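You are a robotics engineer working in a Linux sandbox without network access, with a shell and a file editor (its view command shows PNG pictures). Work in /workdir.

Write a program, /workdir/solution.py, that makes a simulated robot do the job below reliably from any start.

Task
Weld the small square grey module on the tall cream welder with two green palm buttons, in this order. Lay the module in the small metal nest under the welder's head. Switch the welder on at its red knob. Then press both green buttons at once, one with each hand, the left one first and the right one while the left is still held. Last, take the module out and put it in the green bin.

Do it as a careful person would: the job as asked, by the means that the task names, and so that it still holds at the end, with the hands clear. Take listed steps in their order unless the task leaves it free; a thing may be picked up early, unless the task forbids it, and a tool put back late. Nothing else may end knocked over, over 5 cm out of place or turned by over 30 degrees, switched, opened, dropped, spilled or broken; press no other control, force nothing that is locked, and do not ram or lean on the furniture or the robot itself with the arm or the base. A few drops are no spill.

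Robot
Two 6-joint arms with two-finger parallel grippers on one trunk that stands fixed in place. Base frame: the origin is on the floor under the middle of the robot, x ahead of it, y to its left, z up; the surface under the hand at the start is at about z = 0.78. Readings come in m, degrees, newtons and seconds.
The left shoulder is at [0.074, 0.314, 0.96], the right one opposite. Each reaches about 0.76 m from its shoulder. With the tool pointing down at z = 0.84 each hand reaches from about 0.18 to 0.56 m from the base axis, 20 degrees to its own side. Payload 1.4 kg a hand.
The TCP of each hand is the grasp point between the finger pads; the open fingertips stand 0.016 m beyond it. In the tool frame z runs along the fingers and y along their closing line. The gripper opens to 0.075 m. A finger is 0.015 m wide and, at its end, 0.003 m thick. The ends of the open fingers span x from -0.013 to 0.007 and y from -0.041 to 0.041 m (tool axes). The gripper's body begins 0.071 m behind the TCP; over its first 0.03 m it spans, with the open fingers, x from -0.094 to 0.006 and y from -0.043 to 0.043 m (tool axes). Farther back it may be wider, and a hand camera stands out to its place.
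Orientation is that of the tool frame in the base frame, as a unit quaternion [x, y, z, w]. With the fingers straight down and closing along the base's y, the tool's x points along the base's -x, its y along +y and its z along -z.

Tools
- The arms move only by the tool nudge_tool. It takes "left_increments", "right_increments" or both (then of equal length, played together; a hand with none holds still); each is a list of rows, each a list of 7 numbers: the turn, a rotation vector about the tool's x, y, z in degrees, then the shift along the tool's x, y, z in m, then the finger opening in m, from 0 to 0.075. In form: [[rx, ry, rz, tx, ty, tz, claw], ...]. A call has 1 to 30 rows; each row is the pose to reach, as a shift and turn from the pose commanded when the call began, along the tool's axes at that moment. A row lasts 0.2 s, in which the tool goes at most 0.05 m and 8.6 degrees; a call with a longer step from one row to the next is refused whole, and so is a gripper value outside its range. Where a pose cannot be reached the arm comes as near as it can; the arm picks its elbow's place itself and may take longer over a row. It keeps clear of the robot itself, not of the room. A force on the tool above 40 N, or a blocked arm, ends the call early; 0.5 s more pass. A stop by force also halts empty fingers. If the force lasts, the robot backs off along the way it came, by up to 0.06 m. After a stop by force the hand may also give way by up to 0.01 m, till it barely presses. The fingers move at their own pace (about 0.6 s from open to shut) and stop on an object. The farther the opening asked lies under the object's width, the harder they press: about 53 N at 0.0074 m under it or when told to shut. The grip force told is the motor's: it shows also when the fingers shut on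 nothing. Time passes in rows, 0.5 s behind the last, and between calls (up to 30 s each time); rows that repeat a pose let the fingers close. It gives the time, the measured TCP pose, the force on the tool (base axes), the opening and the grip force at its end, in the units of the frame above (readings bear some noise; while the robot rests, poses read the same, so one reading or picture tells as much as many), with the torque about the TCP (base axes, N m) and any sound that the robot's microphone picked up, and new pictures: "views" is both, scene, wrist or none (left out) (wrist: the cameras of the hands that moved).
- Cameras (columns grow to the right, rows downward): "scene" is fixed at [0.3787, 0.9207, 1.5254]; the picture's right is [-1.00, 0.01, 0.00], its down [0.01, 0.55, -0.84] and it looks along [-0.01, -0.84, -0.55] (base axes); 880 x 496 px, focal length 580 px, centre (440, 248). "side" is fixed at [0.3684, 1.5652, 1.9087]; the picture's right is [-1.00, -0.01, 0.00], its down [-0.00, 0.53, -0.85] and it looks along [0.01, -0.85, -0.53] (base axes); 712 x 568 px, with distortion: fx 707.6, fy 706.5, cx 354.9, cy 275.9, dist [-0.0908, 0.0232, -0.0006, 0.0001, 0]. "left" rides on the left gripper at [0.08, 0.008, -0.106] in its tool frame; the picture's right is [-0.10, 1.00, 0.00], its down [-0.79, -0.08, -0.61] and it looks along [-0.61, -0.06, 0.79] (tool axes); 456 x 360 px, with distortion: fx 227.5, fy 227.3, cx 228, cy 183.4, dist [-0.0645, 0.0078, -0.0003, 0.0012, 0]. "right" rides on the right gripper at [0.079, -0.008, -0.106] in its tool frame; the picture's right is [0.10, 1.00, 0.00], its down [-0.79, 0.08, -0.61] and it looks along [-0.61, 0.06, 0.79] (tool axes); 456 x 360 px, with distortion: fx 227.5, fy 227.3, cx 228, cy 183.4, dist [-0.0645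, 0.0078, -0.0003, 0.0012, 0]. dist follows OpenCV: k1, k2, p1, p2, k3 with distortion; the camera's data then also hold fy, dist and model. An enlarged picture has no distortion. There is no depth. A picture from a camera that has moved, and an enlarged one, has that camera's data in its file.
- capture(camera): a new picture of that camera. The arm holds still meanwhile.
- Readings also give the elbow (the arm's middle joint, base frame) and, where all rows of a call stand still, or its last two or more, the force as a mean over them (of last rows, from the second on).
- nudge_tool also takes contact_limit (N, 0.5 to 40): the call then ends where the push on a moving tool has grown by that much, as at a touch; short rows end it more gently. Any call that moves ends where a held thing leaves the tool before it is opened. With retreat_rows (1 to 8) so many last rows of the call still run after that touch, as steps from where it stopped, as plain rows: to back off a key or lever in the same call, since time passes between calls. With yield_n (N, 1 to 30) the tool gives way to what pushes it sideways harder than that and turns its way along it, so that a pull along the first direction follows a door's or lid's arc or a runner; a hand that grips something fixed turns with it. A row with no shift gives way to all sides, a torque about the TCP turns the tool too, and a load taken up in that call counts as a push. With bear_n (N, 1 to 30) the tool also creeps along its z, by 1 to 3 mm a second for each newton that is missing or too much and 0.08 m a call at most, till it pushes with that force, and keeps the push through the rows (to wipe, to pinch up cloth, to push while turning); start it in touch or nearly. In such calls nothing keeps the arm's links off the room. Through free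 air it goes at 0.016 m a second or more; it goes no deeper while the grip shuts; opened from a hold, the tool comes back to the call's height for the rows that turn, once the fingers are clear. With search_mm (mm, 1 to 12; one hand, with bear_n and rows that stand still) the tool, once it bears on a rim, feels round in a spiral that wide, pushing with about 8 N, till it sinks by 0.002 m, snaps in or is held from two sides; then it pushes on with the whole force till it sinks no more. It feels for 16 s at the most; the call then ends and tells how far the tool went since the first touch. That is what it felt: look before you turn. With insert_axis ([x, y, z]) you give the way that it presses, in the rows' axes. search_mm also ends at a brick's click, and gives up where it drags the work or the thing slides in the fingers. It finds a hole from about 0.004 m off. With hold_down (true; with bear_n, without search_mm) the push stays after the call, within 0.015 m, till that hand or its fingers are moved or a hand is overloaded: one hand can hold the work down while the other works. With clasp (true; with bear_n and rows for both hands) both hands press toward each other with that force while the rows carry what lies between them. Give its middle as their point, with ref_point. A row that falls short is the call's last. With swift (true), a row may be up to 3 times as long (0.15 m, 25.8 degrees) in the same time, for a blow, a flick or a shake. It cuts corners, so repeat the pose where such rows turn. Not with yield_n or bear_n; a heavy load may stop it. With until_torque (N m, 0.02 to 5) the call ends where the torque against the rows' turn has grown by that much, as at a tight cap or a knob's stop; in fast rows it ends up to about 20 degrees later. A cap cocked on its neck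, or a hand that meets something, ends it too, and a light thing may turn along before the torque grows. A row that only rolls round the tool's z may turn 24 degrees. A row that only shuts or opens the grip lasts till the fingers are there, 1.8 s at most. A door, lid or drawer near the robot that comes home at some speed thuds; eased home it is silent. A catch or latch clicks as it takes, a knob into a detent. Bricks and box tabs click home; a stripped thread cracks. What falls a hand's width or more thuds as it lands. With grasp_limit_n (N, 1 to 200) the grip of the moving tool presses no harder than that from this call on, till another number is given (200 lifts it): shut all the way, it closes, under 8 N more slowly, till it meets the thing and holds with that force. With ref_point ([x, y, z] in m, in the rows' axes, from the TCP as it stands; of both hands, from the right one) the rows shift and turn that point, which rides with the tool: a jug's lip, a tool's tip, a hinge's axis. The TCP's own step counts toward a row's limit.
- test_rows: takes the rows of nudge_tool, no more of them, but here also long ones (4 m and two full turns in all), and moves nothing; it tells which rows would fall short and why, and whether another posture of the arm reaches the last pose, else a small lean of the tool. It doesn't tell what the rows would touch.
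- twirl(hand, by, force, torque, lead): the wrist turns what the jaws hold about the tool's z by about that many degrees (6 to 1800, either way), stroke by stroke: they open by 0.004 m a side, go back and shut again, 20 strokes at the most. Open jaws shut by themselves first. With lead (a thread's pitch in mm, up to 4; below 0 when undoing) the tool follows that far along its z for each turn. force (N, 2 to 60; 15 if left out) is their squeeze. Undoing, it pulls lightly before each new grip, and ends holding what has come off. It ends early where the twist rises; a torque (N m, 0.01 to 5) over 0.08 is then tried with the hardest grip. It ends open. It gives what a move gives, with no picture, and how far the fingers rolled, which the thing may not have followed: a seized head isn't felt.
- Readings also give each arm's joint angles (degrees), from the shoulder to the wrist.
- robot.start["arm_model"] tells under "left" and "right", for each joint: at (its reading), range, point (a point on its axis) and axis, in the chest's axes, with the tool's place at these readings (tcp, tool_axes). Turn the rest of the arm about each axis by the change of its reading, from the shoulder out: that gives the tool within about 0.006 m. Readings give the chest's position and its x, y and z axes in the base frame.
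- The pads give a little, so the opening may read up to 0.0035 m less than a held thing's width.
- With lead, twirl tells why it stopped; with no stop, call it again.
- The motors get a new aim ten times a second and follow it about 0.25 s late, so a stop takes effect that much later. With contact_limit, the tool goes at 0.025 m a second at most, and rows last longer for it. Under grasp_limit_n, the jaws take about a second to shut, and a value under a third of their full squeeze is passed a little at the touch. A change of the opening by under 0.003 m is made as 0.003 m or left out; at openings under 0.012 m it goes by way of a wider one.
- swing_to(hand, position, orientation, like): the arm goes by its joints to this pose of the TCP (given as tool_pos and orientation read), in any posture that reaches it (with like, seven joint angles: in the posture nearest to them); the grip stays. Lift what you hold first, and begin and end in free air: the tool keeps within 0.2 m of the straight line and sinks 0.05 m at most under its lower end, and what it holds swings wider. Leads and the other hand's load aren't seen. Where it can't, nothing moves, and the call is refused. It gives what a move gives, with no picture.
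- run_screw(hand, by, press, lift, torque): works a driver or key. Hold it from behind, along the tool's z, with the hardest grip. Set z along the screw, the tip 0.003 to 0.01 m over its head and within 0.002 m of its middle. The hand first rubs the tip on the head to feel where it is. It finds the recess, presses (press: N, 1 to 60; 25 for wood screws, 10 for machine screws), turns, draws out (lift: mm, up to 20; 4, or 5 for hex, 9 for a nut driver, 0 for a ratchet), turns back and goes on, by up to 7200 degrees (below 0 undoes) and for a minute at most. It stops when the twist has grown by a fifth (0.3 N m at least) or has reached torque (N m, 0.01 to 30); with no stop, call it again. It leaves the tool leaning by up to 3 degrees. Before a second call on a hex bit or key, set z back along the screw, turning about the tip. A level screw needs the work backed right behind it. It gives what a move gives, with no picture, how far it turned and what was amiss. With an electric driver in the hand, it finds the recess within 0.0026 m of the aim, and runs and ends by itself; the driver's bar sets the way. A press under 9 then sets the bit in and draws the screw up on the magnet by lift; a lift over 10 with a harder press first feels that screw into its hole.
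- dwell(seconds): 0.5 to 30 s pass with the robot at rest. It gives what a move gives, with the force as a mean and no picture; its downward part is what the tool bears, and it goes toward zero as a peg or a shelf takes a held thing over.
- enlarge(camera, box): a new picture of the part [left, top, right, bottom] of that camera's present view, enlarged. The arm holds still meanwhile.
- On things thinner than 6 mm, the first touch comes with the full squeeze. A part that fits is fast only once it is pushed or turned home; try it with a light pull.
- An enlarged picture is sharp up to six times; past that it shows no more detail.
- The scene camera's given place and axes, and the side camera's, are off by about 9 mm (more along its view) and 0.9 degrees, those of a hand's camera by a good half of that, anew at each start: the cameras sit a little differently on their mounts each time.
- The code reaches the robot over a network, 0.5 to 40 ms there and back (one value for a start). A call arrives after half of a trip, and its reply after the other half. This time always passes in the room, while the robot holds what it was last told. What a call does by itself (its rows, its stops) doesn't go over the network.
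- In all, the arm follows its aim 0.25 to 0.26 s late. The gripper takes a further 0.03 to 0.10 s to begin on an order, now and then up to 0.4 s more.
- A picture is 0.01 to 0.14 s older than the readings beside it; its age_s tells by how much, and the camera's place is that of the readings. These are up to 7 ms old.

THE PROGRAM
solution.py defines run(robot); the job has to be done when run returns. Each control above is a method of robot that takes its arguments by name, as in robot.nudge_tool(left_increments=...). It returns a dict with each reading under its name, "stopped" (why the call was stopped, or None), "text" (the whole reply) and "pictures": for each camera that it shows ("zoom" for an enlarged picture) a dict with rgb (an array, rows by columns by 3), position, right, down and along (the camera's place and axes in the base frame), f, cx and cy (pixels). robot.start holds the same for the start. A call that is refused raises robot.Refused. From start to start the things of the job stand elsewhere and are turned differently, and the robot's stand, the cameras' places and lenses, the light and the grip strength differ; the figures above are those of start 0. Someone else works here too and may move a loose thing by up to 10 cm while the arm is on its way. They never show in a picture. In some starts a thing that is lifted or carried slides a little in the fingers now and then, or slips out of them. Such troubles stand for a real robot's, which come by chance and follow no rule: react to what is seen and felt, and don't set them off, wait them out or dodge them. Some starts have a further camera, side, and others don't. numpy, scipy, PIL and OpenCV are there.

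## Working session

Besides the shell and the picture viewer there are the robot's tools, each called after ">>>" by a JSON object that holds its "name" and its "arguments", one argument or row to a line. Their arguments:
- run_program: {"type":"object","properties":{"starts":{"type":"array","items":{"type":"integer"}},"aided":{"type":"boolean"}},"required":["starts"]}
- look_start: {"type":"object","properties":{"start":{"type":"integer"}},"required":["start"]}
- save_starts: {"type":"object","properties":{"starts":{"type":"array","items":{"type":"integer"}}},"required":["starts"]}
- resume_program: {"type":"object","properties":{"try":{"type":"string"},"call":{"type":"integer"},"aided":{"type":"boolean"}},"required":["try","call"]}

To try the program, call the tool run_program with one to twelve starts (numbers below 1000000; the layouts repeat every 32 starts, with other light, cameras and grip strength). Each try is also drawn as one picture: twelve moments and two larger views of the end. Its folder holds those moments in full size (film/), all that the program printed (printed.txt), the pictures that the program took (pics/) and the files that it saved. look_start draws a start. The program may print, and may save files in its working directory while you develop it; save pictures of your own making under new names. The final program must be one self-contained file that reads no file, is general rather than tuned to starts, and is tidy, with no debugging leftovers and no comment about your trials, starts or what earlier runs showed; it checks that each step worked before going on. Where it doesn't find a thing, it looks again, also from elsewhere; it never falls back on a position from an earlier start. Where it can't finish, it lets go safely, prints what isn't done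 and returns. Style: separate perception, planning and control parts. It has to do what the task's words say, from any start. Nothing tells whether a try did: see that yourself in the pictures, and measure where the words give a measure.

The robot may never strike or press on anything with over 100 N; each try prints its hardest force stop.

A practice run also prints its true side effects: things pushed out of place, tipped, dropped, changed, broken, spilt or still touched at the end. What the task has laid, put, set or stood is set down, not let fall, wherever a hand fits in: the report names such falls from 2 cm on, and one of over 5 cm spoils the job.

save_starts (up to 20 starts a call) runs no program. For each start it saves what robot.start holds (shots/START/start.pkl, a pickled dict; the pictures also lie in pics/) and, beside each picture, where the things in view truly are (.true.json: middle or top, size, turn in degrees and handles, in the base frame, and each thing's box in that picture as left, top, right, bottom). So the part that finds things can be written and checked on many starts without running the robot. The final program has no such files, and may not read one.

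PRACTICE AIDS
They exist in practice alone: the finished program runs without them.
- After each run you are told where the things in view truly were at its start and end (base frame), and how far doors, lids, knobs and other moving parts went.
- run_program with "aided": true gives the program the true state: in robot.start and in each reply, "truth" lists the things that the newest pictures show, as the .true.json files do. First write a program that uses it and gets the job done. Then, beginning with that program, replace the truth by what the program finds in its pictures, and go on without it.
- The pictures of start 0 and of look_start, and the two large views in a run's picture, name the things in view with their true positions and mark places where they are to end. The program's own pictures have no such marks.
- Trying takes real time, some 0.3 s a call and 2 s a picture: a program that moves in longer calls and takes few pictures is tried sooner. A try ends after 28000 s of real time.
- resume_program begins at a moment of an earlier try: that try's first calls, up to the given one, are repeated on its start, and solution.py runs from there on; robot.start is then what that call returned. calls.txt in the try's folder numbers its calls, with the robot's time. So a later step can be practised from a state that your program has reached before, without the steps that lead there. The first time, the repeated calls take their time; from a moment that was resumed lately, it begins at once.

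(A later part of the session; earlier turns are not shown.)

View /workdir/tmp/a.png

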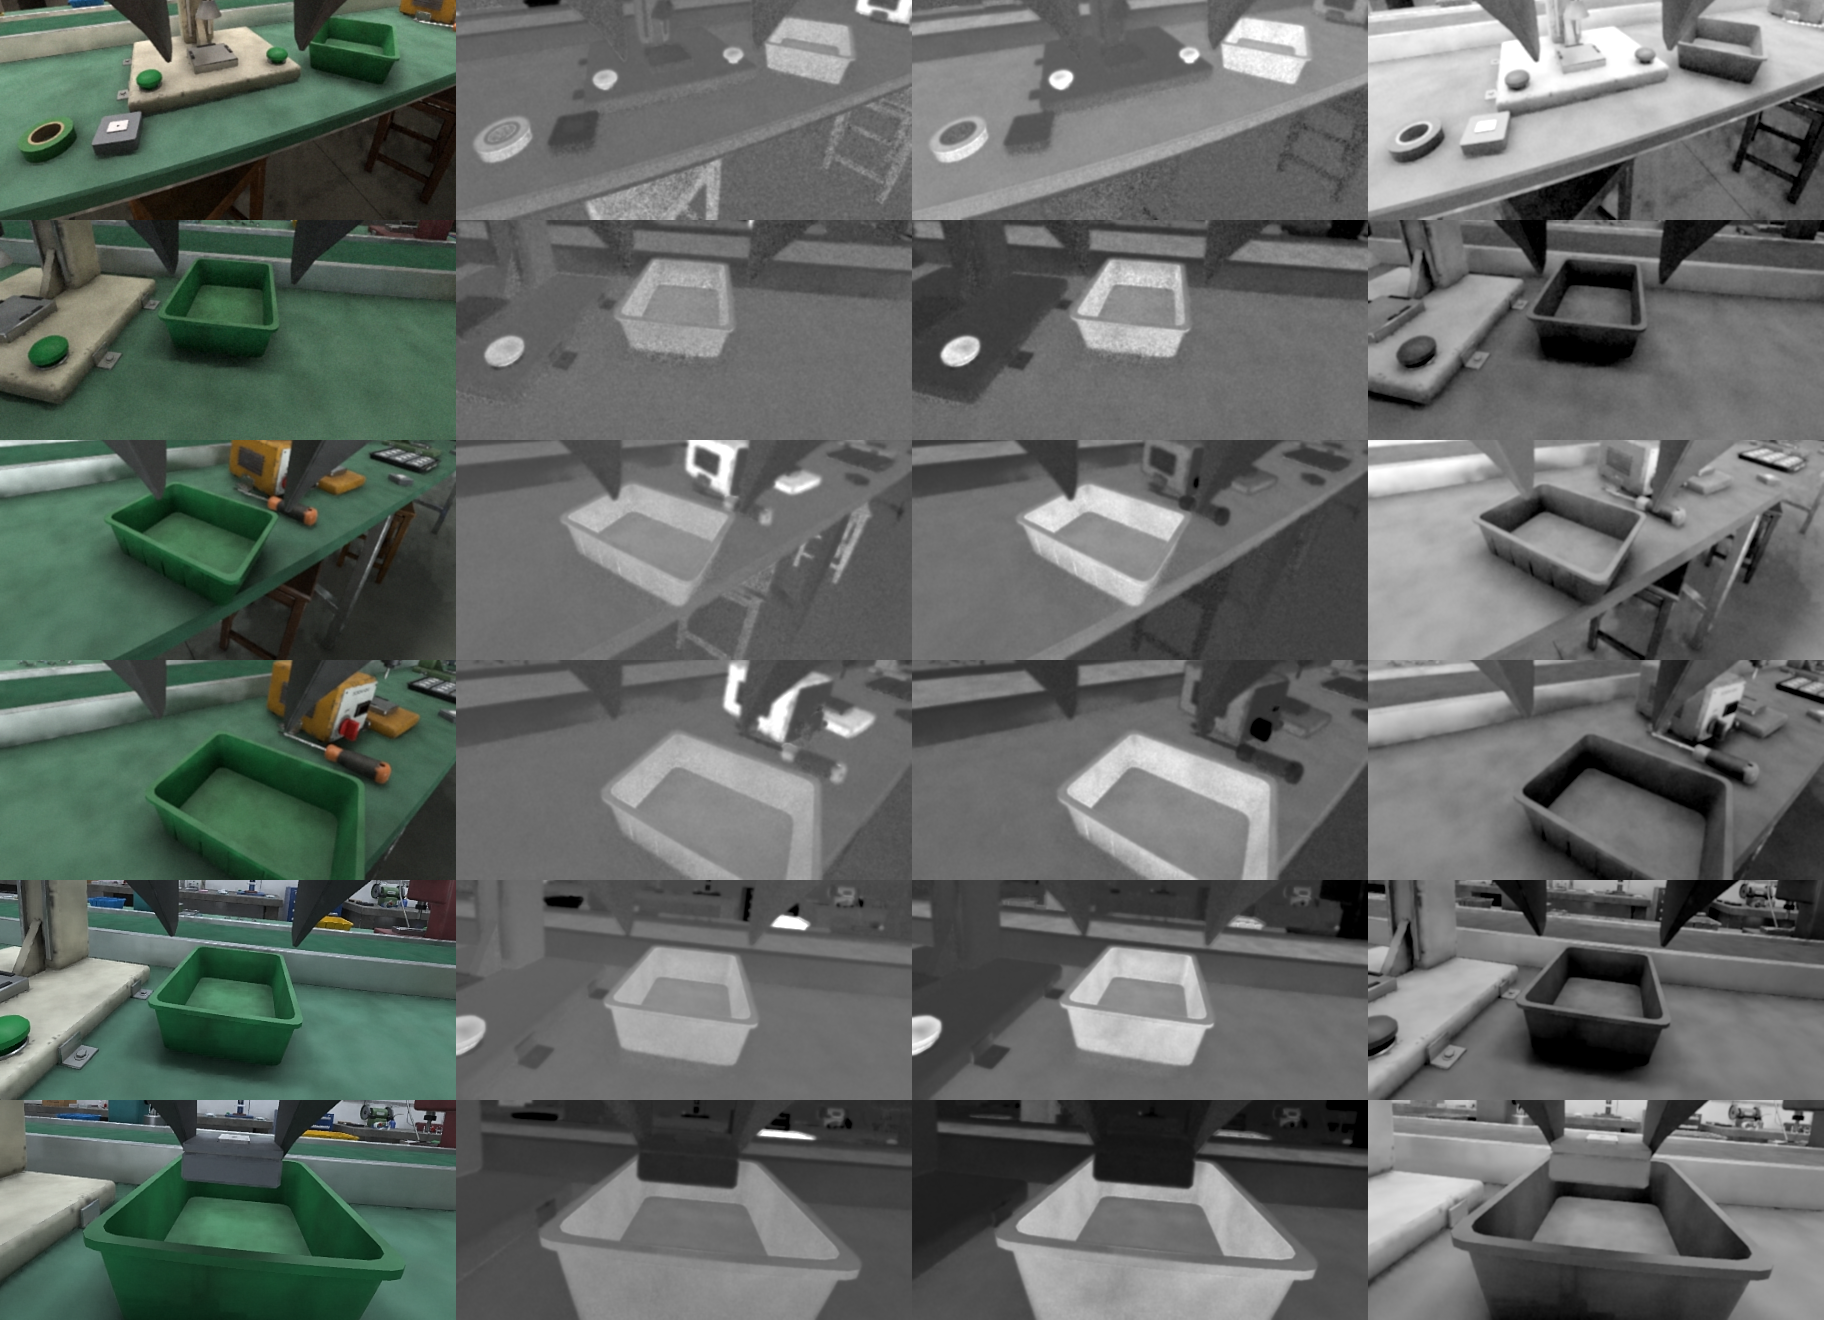

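```bash
cd /workdir && ls && wc -l src/*.py && cat src/a_geom.py src/b_model.py src/c_fit.py
```

```text
__pycache__
ba.py
build.sh
debug.py
dev.py
dump.py
e1.py
e2.py
e3.py
exp.py
geo.py
geo2.py
geo3.py
geo4.py
geo5.py
lg.sh
lib.py
mont.py
old
pics
runs
shots
sm.sh
solution.py
src
start0
sub.py
t1.py
t10.py
t2.py
t3.py
t4.py
t5.py
t6.py
t7.py
t8.py
t9.py
tmp
x1.py
x2.py
  104 src/a_geom.py
  150 src/b_model.py
  212 src/c_fit.py
  172 src/d_find.py
   98 src/e_kin.py
  292 src/f_plan.py
  167 src/g_hand.py
  202 src/h_look.py
  269 src/i_job.py
 1666 total
import contextlib
import functools
import itertools
from dataclasses import dataclass

import cv2
import numpy as np
from scipy.ndimage import map_coordinates, maximum_filter
from scipy.spatial import ConvexHull
from scipy.spatial.transform import Rotation


# ---------------------------------------------------------------- geometry

def rot(vector):
    """Rotation matrix of a rotation vector in radians."""
    return cv2.Rodrigues(np.asarray(vector, float))[0]


def rotvec(matrix):
    return Rotation.from_matrix(matrix).as_rotvec()


def frame(position=(0, 0, 0), rotation=np.eye(3)):
    pose = np.eye(4)
    pose[:3, :3], pose[:3, 3] = rotation, position
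    return pose


def upright(position, yaw):
    """A frame with z up, turned by yaw degrees."""
    return frame(position, rot([0, 0, np.radians(yaw)]))


def tool_frame(position, yaw, tilt, roll=0.0):
    """A tool pose whose fingers lean by tilt degrees from straight down towards the heading yaw."""
    return frame(position, Rotation.from_euler("ZYZ", [yaw, 180 - tilt, roll], degrees=True).as_matrix())


def twist(six):
    """The pose made of a shift and a rotation vector."""
    return frame(six[:3], rot(six[3:]))


def untwist(pose):
    return np.r_[pose[:3, 3], rotvec(pose[:3, :3])]


def inverse(pose):
    return frame(-pose[:3, :3].T @ pose[:3, 3], pose[:3, :3].T)


def apply(pose, points):
    return np.asarray(points) @ pose[:3, :3].T + pose[:3, 3]


def shifted(pose, shift):
    return frame(pose[:3, 3] + shift, pose[:3, :3])


def gap_between(first, second):
    """How far apart two poses are: (metres, degrees)."""
    step = untwist(inverse(first) @ second)
    return np.linalg.norm(step[:3]), np.degrees(np.linalg.norm(step[3:]))


def in_steps(corners, metres, degrees):
    """The poses after the first on straight lines through corners, at most so far apart."""
    poses = []
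    for first, second in zip(corners, corners[1:]):
        count = max(1, int(np.ceil(max(np.divide(gap_between(first, second), (metres, degrees))))))
        step = untwist(inverse(first) @ second)
        poses += [first @ twist(step * (k + 1) / count) for k in range(count)]
    return poses


def yaw_of(pose):
    return np.degrees(np.arctan2(pose[1, 0], pose[0, 0]))


def wrap(angle, period=360.0):
    return (angle + period / 2) % period - period / 2


def box(xs, ys, zs):
    return np.array(list(itertools.product(xs, ys, zs)), float)


def lathe(centre, profile, axis=2, sides=24):
    """Corners of a solid of revolution; profile lists (radius, height along the axis)."""
    angle = np.arange(sides) * 2 * np.pi / sides
    rings = [np.c_[r * np.cos(angle), r * np.sin(angle), np.full(sides, h)] for r, h in profile]
    return np.roll(np.vstack(rings), axis - 2, axis=1) + centre


def slab(half_x, half_y, radius, zs):
    """Corners of a box with rounded upright edges."""
    angle = np.radians([0, 30, 60, 90])
    arc = np.c_[half_x - radius + radius * np.cos(angle), half_y - radius + radius * np.sin(angle)]
    return np.array([[sx * x, sy * y, z] for sx in (1, -1) for sy in (1, -1) for x, y in arc for z in zs])


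def planes_of(corners):
    return np.unique(ConvexHull(corners).equations.round(9), axis=0)


# ---------------------------------------------------------------- shapes of the things and of the hand
# The welder's frame has its origin in the middle of the nest's top, with x away from the robot.
# The module's and the bin's frames lie in the middle of their bottoms.

TABLE_Z = 0.78
NEST_HEIGHT = 0.045
BASE_HEIGHT = 0.03
BASE_BOX = ((-0.083, 0.168), (-0.145, 0.145), (-NEST_HEIGHT, BASE_HEIGHT - NEST_HEIGHT))
NEST_BOX = ((-0.041, 0.041), (-0.041, 0.041), (BASE_HEIGHT - NEST_HEIGHT, 0))
BUTTONS = {"left": np.array([-0.05, 0.115, 0.009]), "right": np.array([-0.05, -0.115, 0.009])}
KNOB = np.array([-0.066, 0.0, 0.245])
KNOB_ON = 90.0
DISPLAY = np.array([-0.04, 0.0, 0.398])
MODULE_HALF, MODULE_TOP = 0.026, 0.0185
BIN_HALF, BIN_MOUTH, BIN_FLOOR = (0.1042, 0.078), (0.0968, 0.0731), (0.083, 0.059)
BIN_TOP, BIN_FLOOR_Z = 0.06, 0.004
CLUTTER_TOP = 0.022
WIDE_OPEN = 0.075
FINGERTIP = np.array([0.005, 0.0, 0.016])
HAND_BOXES = [((-0.13, 0.01), (-0.07, 0.07), (-0.28, 0.02)), ((0, 0.11), (-0.025, 0.025), (-0.14, -0.095))]

GREEN = (-0.5, 1.0, -0.5)
RED = (1.0, -0.6, -0.4)
DARK = (-0.3, -0.4, -0.3)
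BRIGHT = (0.3, 0.4, 0.3)
GREY = (0.8, -1.0, 0.2)
DEEP_GREEN = (0.0, 0.9, -0.9)


class Part:
    """A convex piece of a thing, and how its edge shows: the colour mix that is higher inside it.

    A part with no colour only hides others. only picks the outline points to use and most limits their number;
    facing keeps the side of a level outline that is near to the camera (1) or far from it (-1).
    """

    def __init__(self, corners, colour=None, signed=True, only=None, most=90, facing=0):
        self.corners, self.colour, self.signed = corners, colour, signed
        self.only, self.most, self.facing = only, most, facing
        solid = np.linalg.matrix_rank(corners - corners[0], tol=1e-6) == 3
        self.planes = planes_of(corners) if solid else None


def knob_parts(angle):
    turn = frame((0, 0, KNOB[2]), rot([np.radians(angle), 0, 0]))
    disc = lathe((0, 0, 0), [(0.0172, -0.0454), (0.0172, -0.0411)], axis=0)
    bar = box((KNOB[0], -0.0454), (-0.0046, 0.0046), (-0.017, 0.017))
    return [Part(apply(turn, disc), RED, only=lambda spots: np.abs(apply(inverse(turn), spots)[:, 1]) > 0.007),
            Part(apply(turn, bar), RED, only=lambda spots: spots[:, 0] < -0.055)]


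def welder_parts(knob_angle, from_low):
    """Seen from low down, the lower rim of a button is lost against its green stem."""
    dome = [(0.0193, -0.0068), (0.0193, 0.0011), (0.016, 0.0052), (0.0073, 0.0088), (0.001, 0.0091)]
    wide, narrow = (-0.0412, 0.0412), (-0.0385, 0.0385)
    plate = np.vstack([box(wide, narrow, (-0.015, -0.0027)), box(narrow, wide, (-0.015, -0.0027)),
                       box(narrow, narrow, (0,))])
    rim = (lambda spots: spots[:, 2] > -0.0065) if from_low else None
    return [*(Part(lathe(top * [1, 1, 0], dome, sides=16), GREEN, only=rim) for top in BUTTONS.values()),
            *(Part(box((-0.0135, 0.0197), (side * 0.0336, side * 0.0394), (0, 0.0023)), DARK) for side in (1, -1)),
            Part(box((0.0337, 0.0394), (-0.0196, 0.0196), (0, 0.0023)), DARK),
            Part(plate, BRIGHT, signed=False, most=150),
            Part(lathe((0, 0, 0), [(0.0239, 0.0742), (0.0115, 0.1026)]), BRIGHT, signed=False),
            Part(lathe((0, 0, 0), [(0.0236, 0.1119), (0.0236, 0.1274)]), DARK),
            Part(lathe((0, 0, 0), [(0.02, 0.1274), (0.02, 0.19)]), BRIGHT, signed=False,
                 only=lambda spots: np.abs(spots[:, 2] - 0.155) < 0.02),
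            Part(box((-0.038, 0.165), (-0.037, 0.037), (0.185, 0.44))),
            Part(box(BASE_BOX[0], BASE_BOX[1], (-NEST_HEIGHT, -0.0155))),
            *knob_parts(knob_angle)]


def module_parts(on_table):
    """Body, top and label. On the green table the body stands out by its colour, on the welder by its shade."""
    body = slab(MODULE_HALF, MODULE_HALF, 0.0034, (0, MODULE_TOP))
    return [Part(body, GREY, most=160) if on_table else Part(body, BRIGHT, signed=False, most=160),
            Part(slab(MODULE_HALF, MODULE_HALF, 0.0034, (MODULE_TOP,)), BRIGHT, signed=on_table, most=120),
            Part(slab(0.0122, 0.0092, 0.0015, (MODULE_TOP + 0.002,)), BRIGHT)]


def bin_parts():
    body = np.vstack([slab(0.099, 0.075, 0.012, (BIN_TOP - 0.004,)), slab(0.0863, 0.0626, 0.012, (0,))])
    return [Part(body, DEEP_GREEN, only=lambda spots: spots[:, 2] < 0.045, most=120),
            Part(slab(*BIN_HALF, 0.014, (BIN_TOP,)), BRIGHT, most=160, facing=1),
            Part(slab(*BIN_MOUTH, 0.01, (BIN_TOP,)), DARK, most=160, facing=-1)]


def finger_parts(width):
    parts = []
    for side in (1, -1):
        def finger(*rings):
            return np.array([[x, side * (width / 2 + y), z] for ring in rings for x, y, z in ring])

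        tip = [(0.0057, 0, 0.016), (0.0057, 0.0028, 0.016), (-0.006, 0, 0.0153), (-0.006, 0.0028, 0.0153)]
        kink = [(0.006, 0, -0.0106), (0.006, 0.0073, -0.0106), (-0.026, 0, -0.0106), (-0.026, 0.005, -0.0106)]
        root = [(0.0055, 0.002, -0.058), (0.0055, 0.0275, -0.058), (-0.0542, 0.0034, -0.036), (-0.0542, 0.008, -0.036)]

        def clear_of_body(spots):
            outer = (np.abs(spots[:, 1]) > width / 2 + 0.008) & (spots[:, 2] > -0.05) & (spots[:, 0] > 0)
            return (spots[:, 2] < -0.012) & ((spots[:, 2] > -0.033) | outer)

        parts += [Part(finger(tip, kink), DARK, only=lambda spots: spots[:, 2] > -0.004),
                  Part(finger(kink, root), DARK, only=clear_of_body)]
    return parts


def gripper_solids(width):
    """The fingers and the gripper's body as convex solids in the tool's frame."""
    section = ((0.006, 0.016, 0.003), (-0.007, 0.016, 0.003), (0.006, -0.062, 0.03), (-0.094, -0.06, 0.02))
    fingers = [np.array([[x, side * (width / 2 + y), z] for x, z, thick in section for y in (0, thick)])
               for side in (1, -1)]
    return [*fingers, box((-0.094, 0.008), (-0.045, 0.045), (-0.11, -0.064))]


def camera_solids():
    """The hand's camera and its stalk as convex solids in the tool's frame."""
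    housing = box((-0.013, 0.013), (-0.021, 0.021), (-0.013, 0.013))
    return [box((-0.015, 0.08), (-0.012, 0.012), (-0.123, -0.108)),
            apply(frame((0.089, 0, -0.118), rot([0, -0.66, 0])), housing)]


def module_solid():
    return box((-MODULE_HALF, MODULE_HALF), (-MODULE_HALF, MODULE_HALF), (0, MODULE_TOP))


def welder_boxes():
    """The room that the welder takes up, as (xs, ys, zs)."""
    feet = [((x - 0.013, x + 0.013), (side * 0.145, side * 0.173), (-NEST_HEIGHT, 0.002 - NEST_HEIGHT))
            for x in (-0.02, 0.115) for side in (1, -1)]
    buttons = [((x - 0.018, x + 0.018), (y - 0.018, y + 0.018), (-0.015, z)) for x, y, z in BUTTONS.values()]
    return [BASE_BOX, NEST_BOX, *feet, *buttons,
            ((0.05, 0.168), (-0.03, 0.03), (-0.015, 0.185)),
            *(((-x, x), (-y, y), (0.074, 0.185)) for x, y in ((0.0235, 0.008), (0.017, 0.017), (0.008, 0.0235))),
            ((-0.029, 0.0), (-0.006, 0.006), (0.112, 0.128)),
            ((-0.041, 0.168), (-0.04, 0.04), (0.185, 0.6)),
            ((-0.02, 0.06), (-0.06, 0.0), (0.2, 0.3)),
            ((KNOB[0], -0.041), (-0.017, 0.017), (KNOB[2] - 0.017, KNOB[2] + 0.017))]


def bin_boxes():
    """The bin's floor, and its flaring walls in three bands."""
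    (long, wide), boxes = BIN_HALF, []
    for band in range(3):
        inner = BIN_FLOOR + np.subtract(BIN_MOUTH, BIN_FLOOR) * (band + 0.5) / 3
        zs = (band * BIN_TOP / 3, (band + 1) * BIN_TOP / 3)
        for side in (1, -1):
            boxes += [((side * inner[0], side * long), (-wide, wide), zs),
                      ((-long, long), (side * inner[1], side * wide), zs)]
    return [((-long, long), (-wide, wide), (0, BIN_FLOOR_Z)), *boxes]


# ---------------------------------------------------------------- perception: outlines in pictures

FAINT_EDGE, CLEAR_EDGE = 0.02, 0.12
EDGE_NOISE = 2.0


class View:
    """One picture and the model of its camera."""

    def __init__(self, picture):
        self.rgb = np.asarray(picture["rgb"])
        self.size = np.array(self.rgb.shape[1::-1])
        axes = np.array([picture["right"], picture["down"], picture["along"]], float).T
        self.pose = frame(picture["position"], Rotation.from_matrix(axes).as_matrix())
        self.focal = np.array([picture["f"], picture.get("fy", picture["f"])], float)
        self.centre = np.array([picture["cx"], picture["cy"]], float) - 0.5
        self.dist = np.array(picture.get("dist", [0.0] * 5), float)
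        self._maps = {}

    def project(self, points):
        """Pixels of points in the camera's frame; points far outside the view land outside the picture."""
        depth = np.maximum(points[..., 2], 1e-3)
        x, y = points[..., 0] / depth, points[..., 1] / depth
        k1, k2, p1, p2, k3 = self.dist
        r2 = np.minimum(x * x + y * y, 3.0)
        gain = 1 + r2 * (k1 + r2 * (k2 + r2 * k3))
        xc, yc = np.clip(x, -2, 2), np.clip(y, -2, 2)
        u = x * gain + 2 * p1 * xc * yc + p2 * (r2 + 2 * xc * xc)
        v = y * gain + p1 * (r2 + 2 * yc * yc) + 2 * p2 * xc * yc
        return np.stack([u, v], -1) * self.focal + self.centre

    def holds(self, pixels, margin=1.0):
        return np.all((pixels >= margin) & (pixels <= self.size - 1 - margin), axis=-1)

    def channel(self, weights, blur):
        """A weighted sum of the log colours, whose steps depend on neither brightness nor colour cast."""
        key = (weights, blur)
        if key not in self._maps:
            smooth = cv2.GaussianBlur(self.rgb.astype(np.float32), (0, 0), blur)
            self._maps[key] = np.log(smooth + 14.0) @ np.float32(weights)
        return self._maps[key]

    def sample(self, weights, blur, pixels):
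        return map_coordinates(self.channel(weights, blur), [pixels[..., 1], pixels[..., 0]], order=1, mode="nearest")


@dataclass
class Outline:
    """Points on a model's visible contours, with what to expect there in one view."""
    view: View
    points: np.ndarray
    normals: np.ndarray
    parts: list
    owner: np.ndarray

    def profiles(self, pixels, offsets, blur):
        """How strongly the picture steps, the way each part's edge should, along each normal."""
        along = pixels[:, None] + offsets[None, :, None] * self.normals[:, None]
        half = 0.7 * blur * self.normals[:, None]
        steps = np.zeros(along.shape[:2])
        for index, part in enumerate(self.parts):
            rows = self.owner == index
            if rows.any():
                inner = self.view.sample(part.colour, blur, (along - half)[rows])
                step = inner - self.view.sample(part.colour, blur, (along + half)[rows])
                steps[rows] = step if part.signed else np.abs(step)
        return steps


def hidden_by(eye, points, solids):
    """Which points cannot be seen from eye; each solid is given by the planes that bound it."""
    rays = points - eye
    hidden = np.zeros(len(points), bool)
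    end = 1 - 0.0015 / np.linalg.norm(rays, axis=1)
    for planes in solids:
        slope, gap = rays @ planes[:, :3].T, -(planes[:, :3] @ eye + planes[:, 3])
        cut = gap / np.where(np.abs(slope) < 1e-12, 1e-12, slope)
        enter = np.where(slope < 0, cut, 0).max(axis=1)
        hidden |= enter < np.minimum(np.where(slope >= 0, cut, np.inf).min(axis=1), end)
    return hidden


def outline_of(parts, view, pose, blockers=(), spacing=3.0):
    """The contours of parts at pose (model to camera). blockers are solids in the camera's frame."""
    eye = inverse(pose)[:3, 3]
    points, normals, owner = [np.zeros((0, 3))], [np.zeros((0, 2))], [np.zeros(0, int)]
    for index, part in enumerate(parts):
        corners = apply(pose, part.corners)
        if part.colour is None or corners[:, 2].min() < 0.01:
            continue
        ring = ConvexHull(corners[:, :2] / corners[:, 2:], qhull_options="QJ").vertices
        ring = np.r_[ring, ring[0]]
        length = np.r_[0, np.cumsum(np.linalg.norm(np.diff(view.project(corners[ring]), axis=0), axis=1))]
        count = int(np.clip(length[-1] / spacing, 8, part.most))
        marks = np.interp((np.arange(count) + 0.5) * length[-1] / count, length, np.arange(len(ring)))
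        edge = np.minimum(marks.astype(int), len(ring) - 2)
        start, way = part.corners[ring[edge]], np.diff(part.corners[ring], axis=0)[edge]
        spots = start + (marks - edge)[:, None] * way
        pixels = view.project(apply(pose, spots))
        tangent = view.project(apply(pose, spots + 0.01 * way)) - pixels
        outward = tangent[:, ::-1] * [1, -1] / (np.linalg.norm(tangent, axis=1, keepdims=True) + 1e-12)
        others = [other.planes for other in parts if other is not part and other.planes is not None]
        keep = view.holds(pixels) & ~hidden_by(eye, spots, others)
        keep &= ~hidden_by(np.zeros(3), apply(pose, spots), blockers)
        if part.only is not None:
            keep &= part.only(spots)
        if part.facing:
            downward = view.project(apply(pose, spots - [0, 0, 0.01])) - pixels
            keep &= part.facing * np.sum(downward * outward, axis=1) > 0.15 * np.linalg.norm(downward, axis=1)
        points.append(spots[keep])
        normals.append(outward[keep])
        owner.append(np.full(keep.sum(), index))
    return Outline(view, np.vstack(points), np.vstack(normals), parts, np.concatenate(owner))


def nearest_edges(outline, pose, reach, blur):
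    """For each outline point the pixel of the best edge within reach, and a weight from 0 to 1."""
    pixels = outline.view.project(apply(pose, outline.points))
    pitch = max(0.25, reach / 12)
    offsets = np.arange(-reach, reach + pitch / 2, pitch)
    steps = outline.profiles(pixels, offsets, blur)
    peak = np.zeros_like(steps)
    peak[:, 1:-1] = steps[:, 1:-1] * ((steps[:, 1:-1] >= steps[:, :-2]) & (steps[:, 1:-1] >= steps[:, 2:]))
    best = np.clip(np.argmax(peak * np.exp(-0.7 * (offsets / reach) ** 2), axis=1), 1, len(offsets) - 2)
    rows = np.arange(len(best))
    before, here, after = (steps[rows, best + k] for k in (-1, 0, 1))
    fine = np.clip(0.5 * (before - after) / np.minimum(before - 2 * here + after, -1e-9), -0.5, 0.5)
    weight = np.clip((peak[rows, best] - FAINT_EDGE) / (CLEAR_EDGE - FAINT_EDGE), 0, 1)
    return pixels + (offsets[best] + fine * pitch)[:, None] * outline.normals, weight


def slide_onto(parts, view, pose, blockers, angle):
    """Turn the camera by up to angle degrees, roll it and change its distance till the outline matches best."""
    outline = outline_of(parts, view, pose, blockers, spacing=5.0)
    if len(outline.points) < 10:
        return pose
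    seen = apply(pose, outline.points)
    middle = seen.mean(axis=0)
    ahead = middle / np.linalg.norm(middle)
    across = np.cross([0, 1, 0], ahead)
    across /= np.linalg.norm(across)
    blur = float(np.round(max(1.5, view.focal[0] * np.radians(angle) / 20), 1))
    pitch = blur / view.focal[0]
    grid = np.arange(-np.radians(angle), np.radians(angle) + pitch / 2, pitch)
    turns = np.array([a * across + b * np.cross(ahead, across) for a in grid for b in grid])
    matrices = Rotation.from_rotvec(turns).as_matrix()
    prior = 1 - 0.15 * np.sum(turns ** 2, axis=1) / np.radians(angle) ** 2
    slopes = {}
    for part in parts:
        if part.colour is not None and part.colour not in slopes:
            slopes[part.colour] = np.stack(np.gradient(view.channel(part.colour, blur))[::-1], -1) * -1.4 * blur
    best = (-np.inf, pose)
    for scale, roll in itertools.product((1.0, 0.93, 1.07), (0.0, -angle / 2.5, angle / 2.5)):
        change = frame((scale - 1) * middle, rot(ahead * np.radians(roll)))
        pixels = np.rint(view.project(apply(change, seen) @ matrices.transpose(0, 2, 1))).astype(int)
        inside = view.holds(pixels)
        pixels[~inside] = 0
        score = np.zeros(len(turns))
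        for index, part in enumerate(parts):
            rows = outline.owner == index
            if rows.any():
                step = np.sum(slopes[part.colour][pixels[:, rows, 1], pixels[:, rows, 0]] * outline.normals[rows], -1)
                step = np.clip(step, -0.05, 0.25) if part.signed else 0.5 * np.minimum(np.abs(step), 0.25)
                score += np.sum(step * inside[:, rows], axis=1)
        winner = np.argmax(score * prior)
        if (score * prior)[winner] > best[0]:
            best = ((score * prior)[winner], frame(rotation=matrices[winner]) @ change @ pose)
    return best[1]


@dataclass
class Fit:
    pose: np.ndarray
    support: float
    count: int


def fit_outline(parts, views, pose, prior, blockers=(), reaches=(6, 4, 2.5, 1.5, 1.5)):
    """Move pose (model to camera) till the outline lies on the edges in views, all taken from one place.

    prior(pose) gives the deviations from what is known beforehand, in standard deviations.
    reaches are the search distances of the rounds, in quarters of a degree.
    """
    support, count = 0.0, 0
    for reach in reaches:
        matches = []
        for view in views:
            outline = outline_of(parts, view, pose, blockers)
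            span = max(1.5, reach * view.focal[0] * np.radians(0.25))
            blur = 0.8 if span < 3 else 1.2 if span < 10 else 2.0
            matches.append((outline, *nearest_edges(outline, pose, span, blur), span))
        weight = np.concatenate([match[2] for match in matches])
        spans = np.concatenate([np.full(len(match[2]), match[3]) for match in matches])
        if weight.sum() < 8:
            return Fit(pose, 0.0, 0)

        def misses(trial):
            gaps = [np.sum((outline.view.project(apply(trial, outline.points)) - edges) * outline.normals, axis=1)
                    for outline, edges, _, _ in matches]
            return np.r_[np.concatenate(gaps) / EDGE_NOISE, prior(trial)]

        for _ in range(4):
            miss = misses(pose)
            slope = np.array([misses(pose @ twist(1e-5 * unit)) - miss for unit in np.eye(6)]).T / 1e-5
            gaps = miss[:len(weight)] * EDGE_NOISE
            trust = np.r_[weight / (1 + (3 * gaps / spans) ** 2), np.ones(len(miss) - len(weight))]
            pose = pose @ twist(-np.linalg.solve(slope.T @ (slope * trust[:, None]), slope.T @ (trust * miss)))
        count = len(weight)
        support = np.mean((weight > 0.15) & (np.abs(gaps) < np.maximum(0.9, 0.4 * spans)))
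    return Fit(pose, float(support), count)
```

```bash
cd /workdir && cat src/d_find.py src/e_kin.py
```

```text
# ---------------------------------------------------------------- perception: finding the things

WORKSPACE = ((0.4, 0.9), (-0.45, 0.45))
TABLE_PATCH = ((-0.26, 0.22), (-0.75, 0.62))
CELL = 0.002


@dataclass
class Sight:
    """What a camera saw from one place: a picture and maybe an enlarged part of it."""
    views: list
    camera: np.ndarray
    blockers: tuple = ()

    def in_camera(self, pose):
        return inverse(self.camera) @ pose

    def without(self, solids, pose, margin):
        """The same sight, leaving out whatever these solids at pose cover."""
        return Sight(self.views, self.camera, self.blockers + blockers_of(solids, self.in_camera(pose), margin))


def grid(xs, ys, z, pitch):
    x, y = np.meshgrid(np.arange(*xs, pitch), np.arange(*ys, pitch), indexing="ij")
    return np.stack([x, y, np.full_like(x, z)], -1)


def peaks(score, count, spacing):
    """The places of the highest local maxima."""
    tops = np.argwhere((score == maximum_filter(score, spacing)) & (score > 0))
    chosen = []
    for top in sorted(tops, key=lambda top: -score[tuple(top)]):
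        if len(chosen) < count and all(np.abs(top - other).max() > spacing / 2 for other in chosen):
            chosen.append(top)
    return [tuple(top) for top in chosen]


def blockers_of(solids, to_camera, margin):
    """Solids as they hide things from a camera, grown by margin."""
    return tuple(planes_of(apply(to_camera, corners)) - [0, 0, 0, margin] for corners in solids)


def held_to(guess, sigmas, pivot=np.eye(4)):
    """A prior that keeps a pose near guess, measuring the difference in the model's frame pivot."""
    back = inverse(guess @ pivot)
    return lambda pose: untwist(back @ pose @ pivot) / sigmas


def fit_near(parts, sight, guess, sigmas, pivot=np.eye(4), search=0.0):
    """Fit parts, believed at guess in the base frame, to a sight; search is the doubt in degrees of view."""
    start = sight.in_camera(guess)
    prior, blockers = held_to(start, sigmas, pivot), sight.blockers
    pose = slide_onto(parts, sight.views[0], start, blockers, search) if search else start
    rough = fit_outline(parts, sight.views[:1], pose, prior, blockers, reaches=(6, 4, 2.5))
    fit = fit_outline(parts, sight.views, rough.pose, prior, blockers, reaches=(2.5, 1.5, 1.2))
    return Fit(sight.camera @ fit.pose, fit.support, fit.count)


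def spot_welder(sights, doubts):
    """Likely places of the nest, best first, from the two green buttons and the red knob."""
    nests = grid(*WORKSPACE, TABLE_Z + NEST_HEIGHT, 0.005)
    marks = [(BUTTONS["left"] - [0, 0, 0.007], GREEN), (BUTTONS["right"] - [0, 0, 0.007], GREEN),
             (KNOB + [0.013, 0, 0], RED)]
    score = np.zeros(nests.shape[:2])
    for sight, doubt in zip(sights, doubts):
        view, to_camera = sight.views[0], inverse(sight.camera)
        radius = 0.017 * view.focal[0] / np.linalg.norm(nests.mean(axis=(0, 1)) - sight.camera[:3, 3])
        blobs = {colour: np.clip(view.channel(colour, 0.4 * radius) - view.channel(colour, 1.6 * radius) - 0.03, 0, 0.25)
                 for colour in (GREEN, RED)}
        pixels = [view.project(apply(to_camera, nests + place)) for place, _ in marks]
        reach = np.radians(doubt) * view.focal[0]
        shifts = np.linspace(-reach, reach, 2 * int(reach / (0.7 * radius) + 1) + 1)
        best = np.zeros_like(score)
        for shift in itertools.product(shifts, shifts):
            seen = sum(map_coordinates(blobs[colour], (spots + shift).T[::-1], order=0).T
                       for spots, (_, colour) in zip(pixels, marks))
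            best = np.maximum(best, seen * (1 - 0.1 * np.dot(shift, shift) / reach ** 2))
        score += best ** 2
    return [upright(nests[top], 0) for top in peaks(cv2.GaussianBlur(score, (0, 0), 1.5), 3, 17)]


class TopView:
    """A sight laid onto a level plane, on a grid in the welder's frame."""

    def __init__(self, sight, welder, height):
        self.view, self.welder = sight.views[0], welder
        self.cells = grid(*TABLE_PATCH, height - NEST_HEIGHT, CELL)
        points = apply(sight.in_camera(welder), self.cells)
        self.pixels = self.view.project(points)
        self.seen = self.view.holds(self.pixels)
        grown = [planes - [0, 0, 0, 0.002] for planes in sight.blockers]
        self.seen[self.seen] = ~hidden_by(np.zeros(3), points[self.seen], grown)
        self.worktop = self.seen & (np.abs(self.cells[..., 0] + 0.07) < 0.09)

    def shade(self, colour):
        """A colour mix in each cell, less what is usual on the table."""
        values = self.view.sample(colour, 0.8, self.pixels)
        return np.where(self.seen, values - np.median(values[self.worktop]), 0).astype(np.float32)

    def place(self, cell, height):
        return apply(self.welder, [*self.cells[cell][:2], height - NEST_HEIGHT])


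def circle(radius):
    angles = np.radians(np.arange(0, 360, 45))
    return radius * np.c_[np.cos(angles), np.sin(angles)]


def around(shade, radius):
    """For each cell eight values on a circle round it, the lowest first."""
    steps = np.rint(circle(radius) / CELL).astype(int)
    return np.sort([np.roll(cv2.blur(shade, (3, 3)), step, (0, 1)) for step in steps], axis=0)


def spot_module(sight, welder, height, either_side):
    """Likely places of a module that lies at this height over the table.

    It shows as a white label with grey all round or, if it may lie on either side, as a patch of its size.
    """
    top = TopView(sight, welder, height + MODULE_TOP)
    bright, grey = top.shade(BRIGHT), top.shade(GREY)
    scores = [np.minimum(cv2.blur(bright, (7, 7)) - around(bright, 0.0195)[-2], 2 * around(grey, 0.0195)[1]) - 0.15]
    if either_side:
        patch = -bright if height else grey
        scores.append(cv2.blur(around(patch, 0.018)[0] - around(patch, 0.048)[4], (5, 5)) - 0.08)
    near = (np.abs(top.cells[..., 1]) < 0.6) & (top.cells[..., 0] < 0.15) & top.seen
    return [top.place(cell, height) for score in scores for cell in peaks(score * near, 3, 25)]


def shows_label(sight, module):
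    """Whether the middle of the module's top is much brighter than its rim."""
    view = sight.views[0]
    spots = [np.c_[circle(radius), np.full(8, MODULE_TOP + 0.001)] for radius in (0.006, 0.0195)]
    middle, rim = (view.sample(BRIGHT, 0.8, view.project(apply(sight.in_camera(module), ring))) for ring in spots)
    return np.percentile(middle, 70) - np.median(rim) > 0.15


def display_lit(sight, welder):
    """Whether the red figures glow on the welder's front, which they do when it is on."""
    view = sight.views[0]
    patch = DISPLAY + box((0,), np.linspace(-0.02, 0.02, 21), np.linspace(-0.012, 0.012, 13))
    figures, casing = (view.sample(RED, 0.8, view.project(apply(sight.in_camera(welder), spots)))
                       for spots in (patch, patch - [0, 0, 0.06]))
    return np.percentile(figures, 85) - np.median(casing) > 0.45


def spot_bin(sight, welder):
    """Likely places of the bin: large patches of a deeper green than the table's."""
    top = TopView(sight, welder, 0.6 * BIN_TOP)
    green = (top.shade(DEEP_GREEN) > 0.08) & (top.shade(GREEN) > 0.05)
    score = cv2.GaussianBlur(green.astype(np.float32), (0, 0), 0.05 / CELL)
    return [top.place(cell, 0) for cell in peaks(score - 0.4, 2, 60)]


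def fit_lying(parts, sight, guesses, search=0.0):
    """The best fit of a thing that stands on a level surface, starting from each of the guesses."""
    sigmas = np.array([0.02, 0.02, 0.004, 0.02, 0.02, 0.3])
    fits = [fit_near(parts, sight, guess, sigmas, search=search) for guess in guesses]
    return max(fits, key=lambda fit: fit.support * min(fit.count, 60))


def map_table(sight, welder):
    """The table's front edge as an x of the welder's frame, which cells were seen, and which of them aren't bare."""
    top = TopView(sight, welder, 0.5 * CLUTTER_TOP)
    tint = np.hypot(cv2.blur(top.shade(GREY), (3, 3)), cv2.blur(top.shade(DEEP_GREEN), (3, 3)))
    odd = (tint > 0.17) & top.seen
    bare = (top.seen & ~odd).sum(axis=1) > 0.5 * np.maximum(top.seen.sum(axis=1), 40)
    front = int(np.argmax(np.convolve(bare, np.ones(8), "valid") == 8))
    edge = top.cells[front, 0, 0] if front > 3 and odd[front - 3].sum() > 20 else None
    return edge, top.seen, cv2.morphologyEx(odd.astype(np.uint8), cv2.MORPH_OPEN, np.ones((3, 3))) > 0


# ---------------------------------------------------------------- planning: what the arms can reach

LIMIT_MARGIN = np.radians(4)
ELBOW, STRAIGHT_ELBOW, LEAST_ELBOW = 2, np.radians(15), np.radians(28)


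class Kinematics:
    """An arm's joints, from the robot's own model of them. The methods take stacks of poses or of angles."""

    def __init__(self, model, chest):
        self.used = [index for index, axis in enumerate(model["axis"]) if np.any(axis)]
        self.rest = np.radians(model["at"])[self.used]
        self.low, self.high = np.radians(model["range"])[self.used].T
        self.low[ELBOW] = STRAIGHT_ELBOW
        self.points = apply(chest, np.array(model["point"])[self.used])
        axes = np.array(model["axis"])[self.used] @ chest[:3, :3].T
        self.axes = axes / np.linalg.norm(axes, axis=1, keepdims=True)
        self.tool = chest @ frame(model["tcp"], Rotation.from_matrix(np.transpose(model["tool_axes"])).as_matrix())

    def forward(self, joints):
        """The tool's positions, rotations and Jacobians, and the places of the joints."""
        turn, shift, axes, origins = np.tile(np.eye(3), (len(joints), 1, 1)), np.zeros((len(joints), 3)), [], []
        for point, axis, angle in zip(self.points, self.axes, (joints - self.rest).T):
            axes.append(turn @ axis)
            origins.append(turn @ point + shift)
            turn = turn @ Rotation.from_rotvec(np.outer(angle, axis)).as_matrix()
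            shift = origins[-1] - turn @ point
        position = turn @ self.tool[:3, 3] + shift
        columns = [np.c_[np.cross(axis, position - origin), axis] for axis, origin in zip(axes, origins)]
        return position, turn @ self.tool[:3, :3], np.stack(columns, -1), np.stack(origins, 1)

    def solve(self, poses):
        """The joint angles that come nearest to the poses, and by how much they miss."""
        poses = np.asarray(poses)
        joints = np.tile(self.rest, (len(poses), 1))
        scale = np.repeat([1.0, 0.2], 3)
        for _ in range(30):
            position, rotation, jacobian, _ = self.forward(joints)
            miss = np.c_[poses[:, :3, 3] - position, rotvec(poses[:, :3, :3] @ rotation.transpose(0, 2, 1))] * scale
            if np.abs(miss).max() < 1e-5:
                break
            slope = jacobian.transpose(0, 2, 1) * scale
            step = np.linalg.solve(slope @ slope.transpose(0, 2, 1) + 5e-5 * np.eye(6), slope @ miss[..., None])[..., 0]
            step /= np.maximum(1, np.abs(step).max(axis=1, keepdims=True) / 0.35)
            joints = np.clip(joints + step, self.low, self.high)
        return joints, np.linalg.norm(miss, axis=1)

    def posture(self, poses):
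        """The angle that the tightest joint has to spare (-1 out of reach), and balls that cover wrist and forearm."""
        joints, miss = self.solve(poses)
        spare = np.minimum(joints - self.low, self.high - joints).min(axis=1) - LIMIT_MARGIN
        slack = np.where(miss < 0.001, np.minimum(spare, joints[:, ELBOW] - LEAST_ELBOW), -1.0)
        elbow, *wrist = self.forward(joints)[3][:, ELBOW:].transpose(1, 0, 2)
        return slack, np.stack([*wrist, *(wrist[0] + part * (elbow - wrist[0]) for part in (0.25, 0.5, 0.75))], 1)


class Calibration:
    """How a hand's true pose differs from its reading: a shift in the base frame and a turn in the tool's.

    The difference changes with the posture, so it is blended from the nearest places where it was seen.
    """

    def __init__(self):
        self.samples = []

    @staticmethod
    def _distance(first, second):
        return np.linalg.norm(first[:3, 3] - second[:3, 3]) + 0.1 * np.linalg.norm(first[:3, :3] - second[:3, :3])

    def add(self, read, true):
        self.samples = [sample for sample in self.samples if self._distance(sample[0], true) > 0.06]
        self.samples.append((true, np.r_[true[:3, 3] - read[:3, 3], rotvec(read[:3, :3].T @ true[:3, :3])]))

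    def _error(self, pose):
        if not self.samples:
            return np.zeros(6)
        weights = [(self._distance(place, pose) + 0.02) ** -4 for place, _ in self.samples]
        return np.average([error for _, error in self.samples], axis=0, weights=weights)

    def doubt(self, pose):
        """The standard deviations of the true pose, in metres and radians."""
        if not self.samples:
            return np.repeat([0.02, np.radians(4)], 3)
        far = min(1.0, min(self._distance(place, pose) for place, _ in self.samples) / 0.25)
        return np.repeat([0.002 + 0.002 * far, np.radians(0.5 + 0.7 * far)], 3)

    def true(self, read):
        pose = read
        for _ in range(3):
            error = self._error(pose)
            pose = frame(read[:3, 3] + error[:3], read[:3, :3] @ rot(error[3:]))
        return pose

    def read(self, true):
        error = self._error(true)
        return frame(true[:3, 3] - error[:3], true[:3, :3] @ rot(-error[3:]))
```

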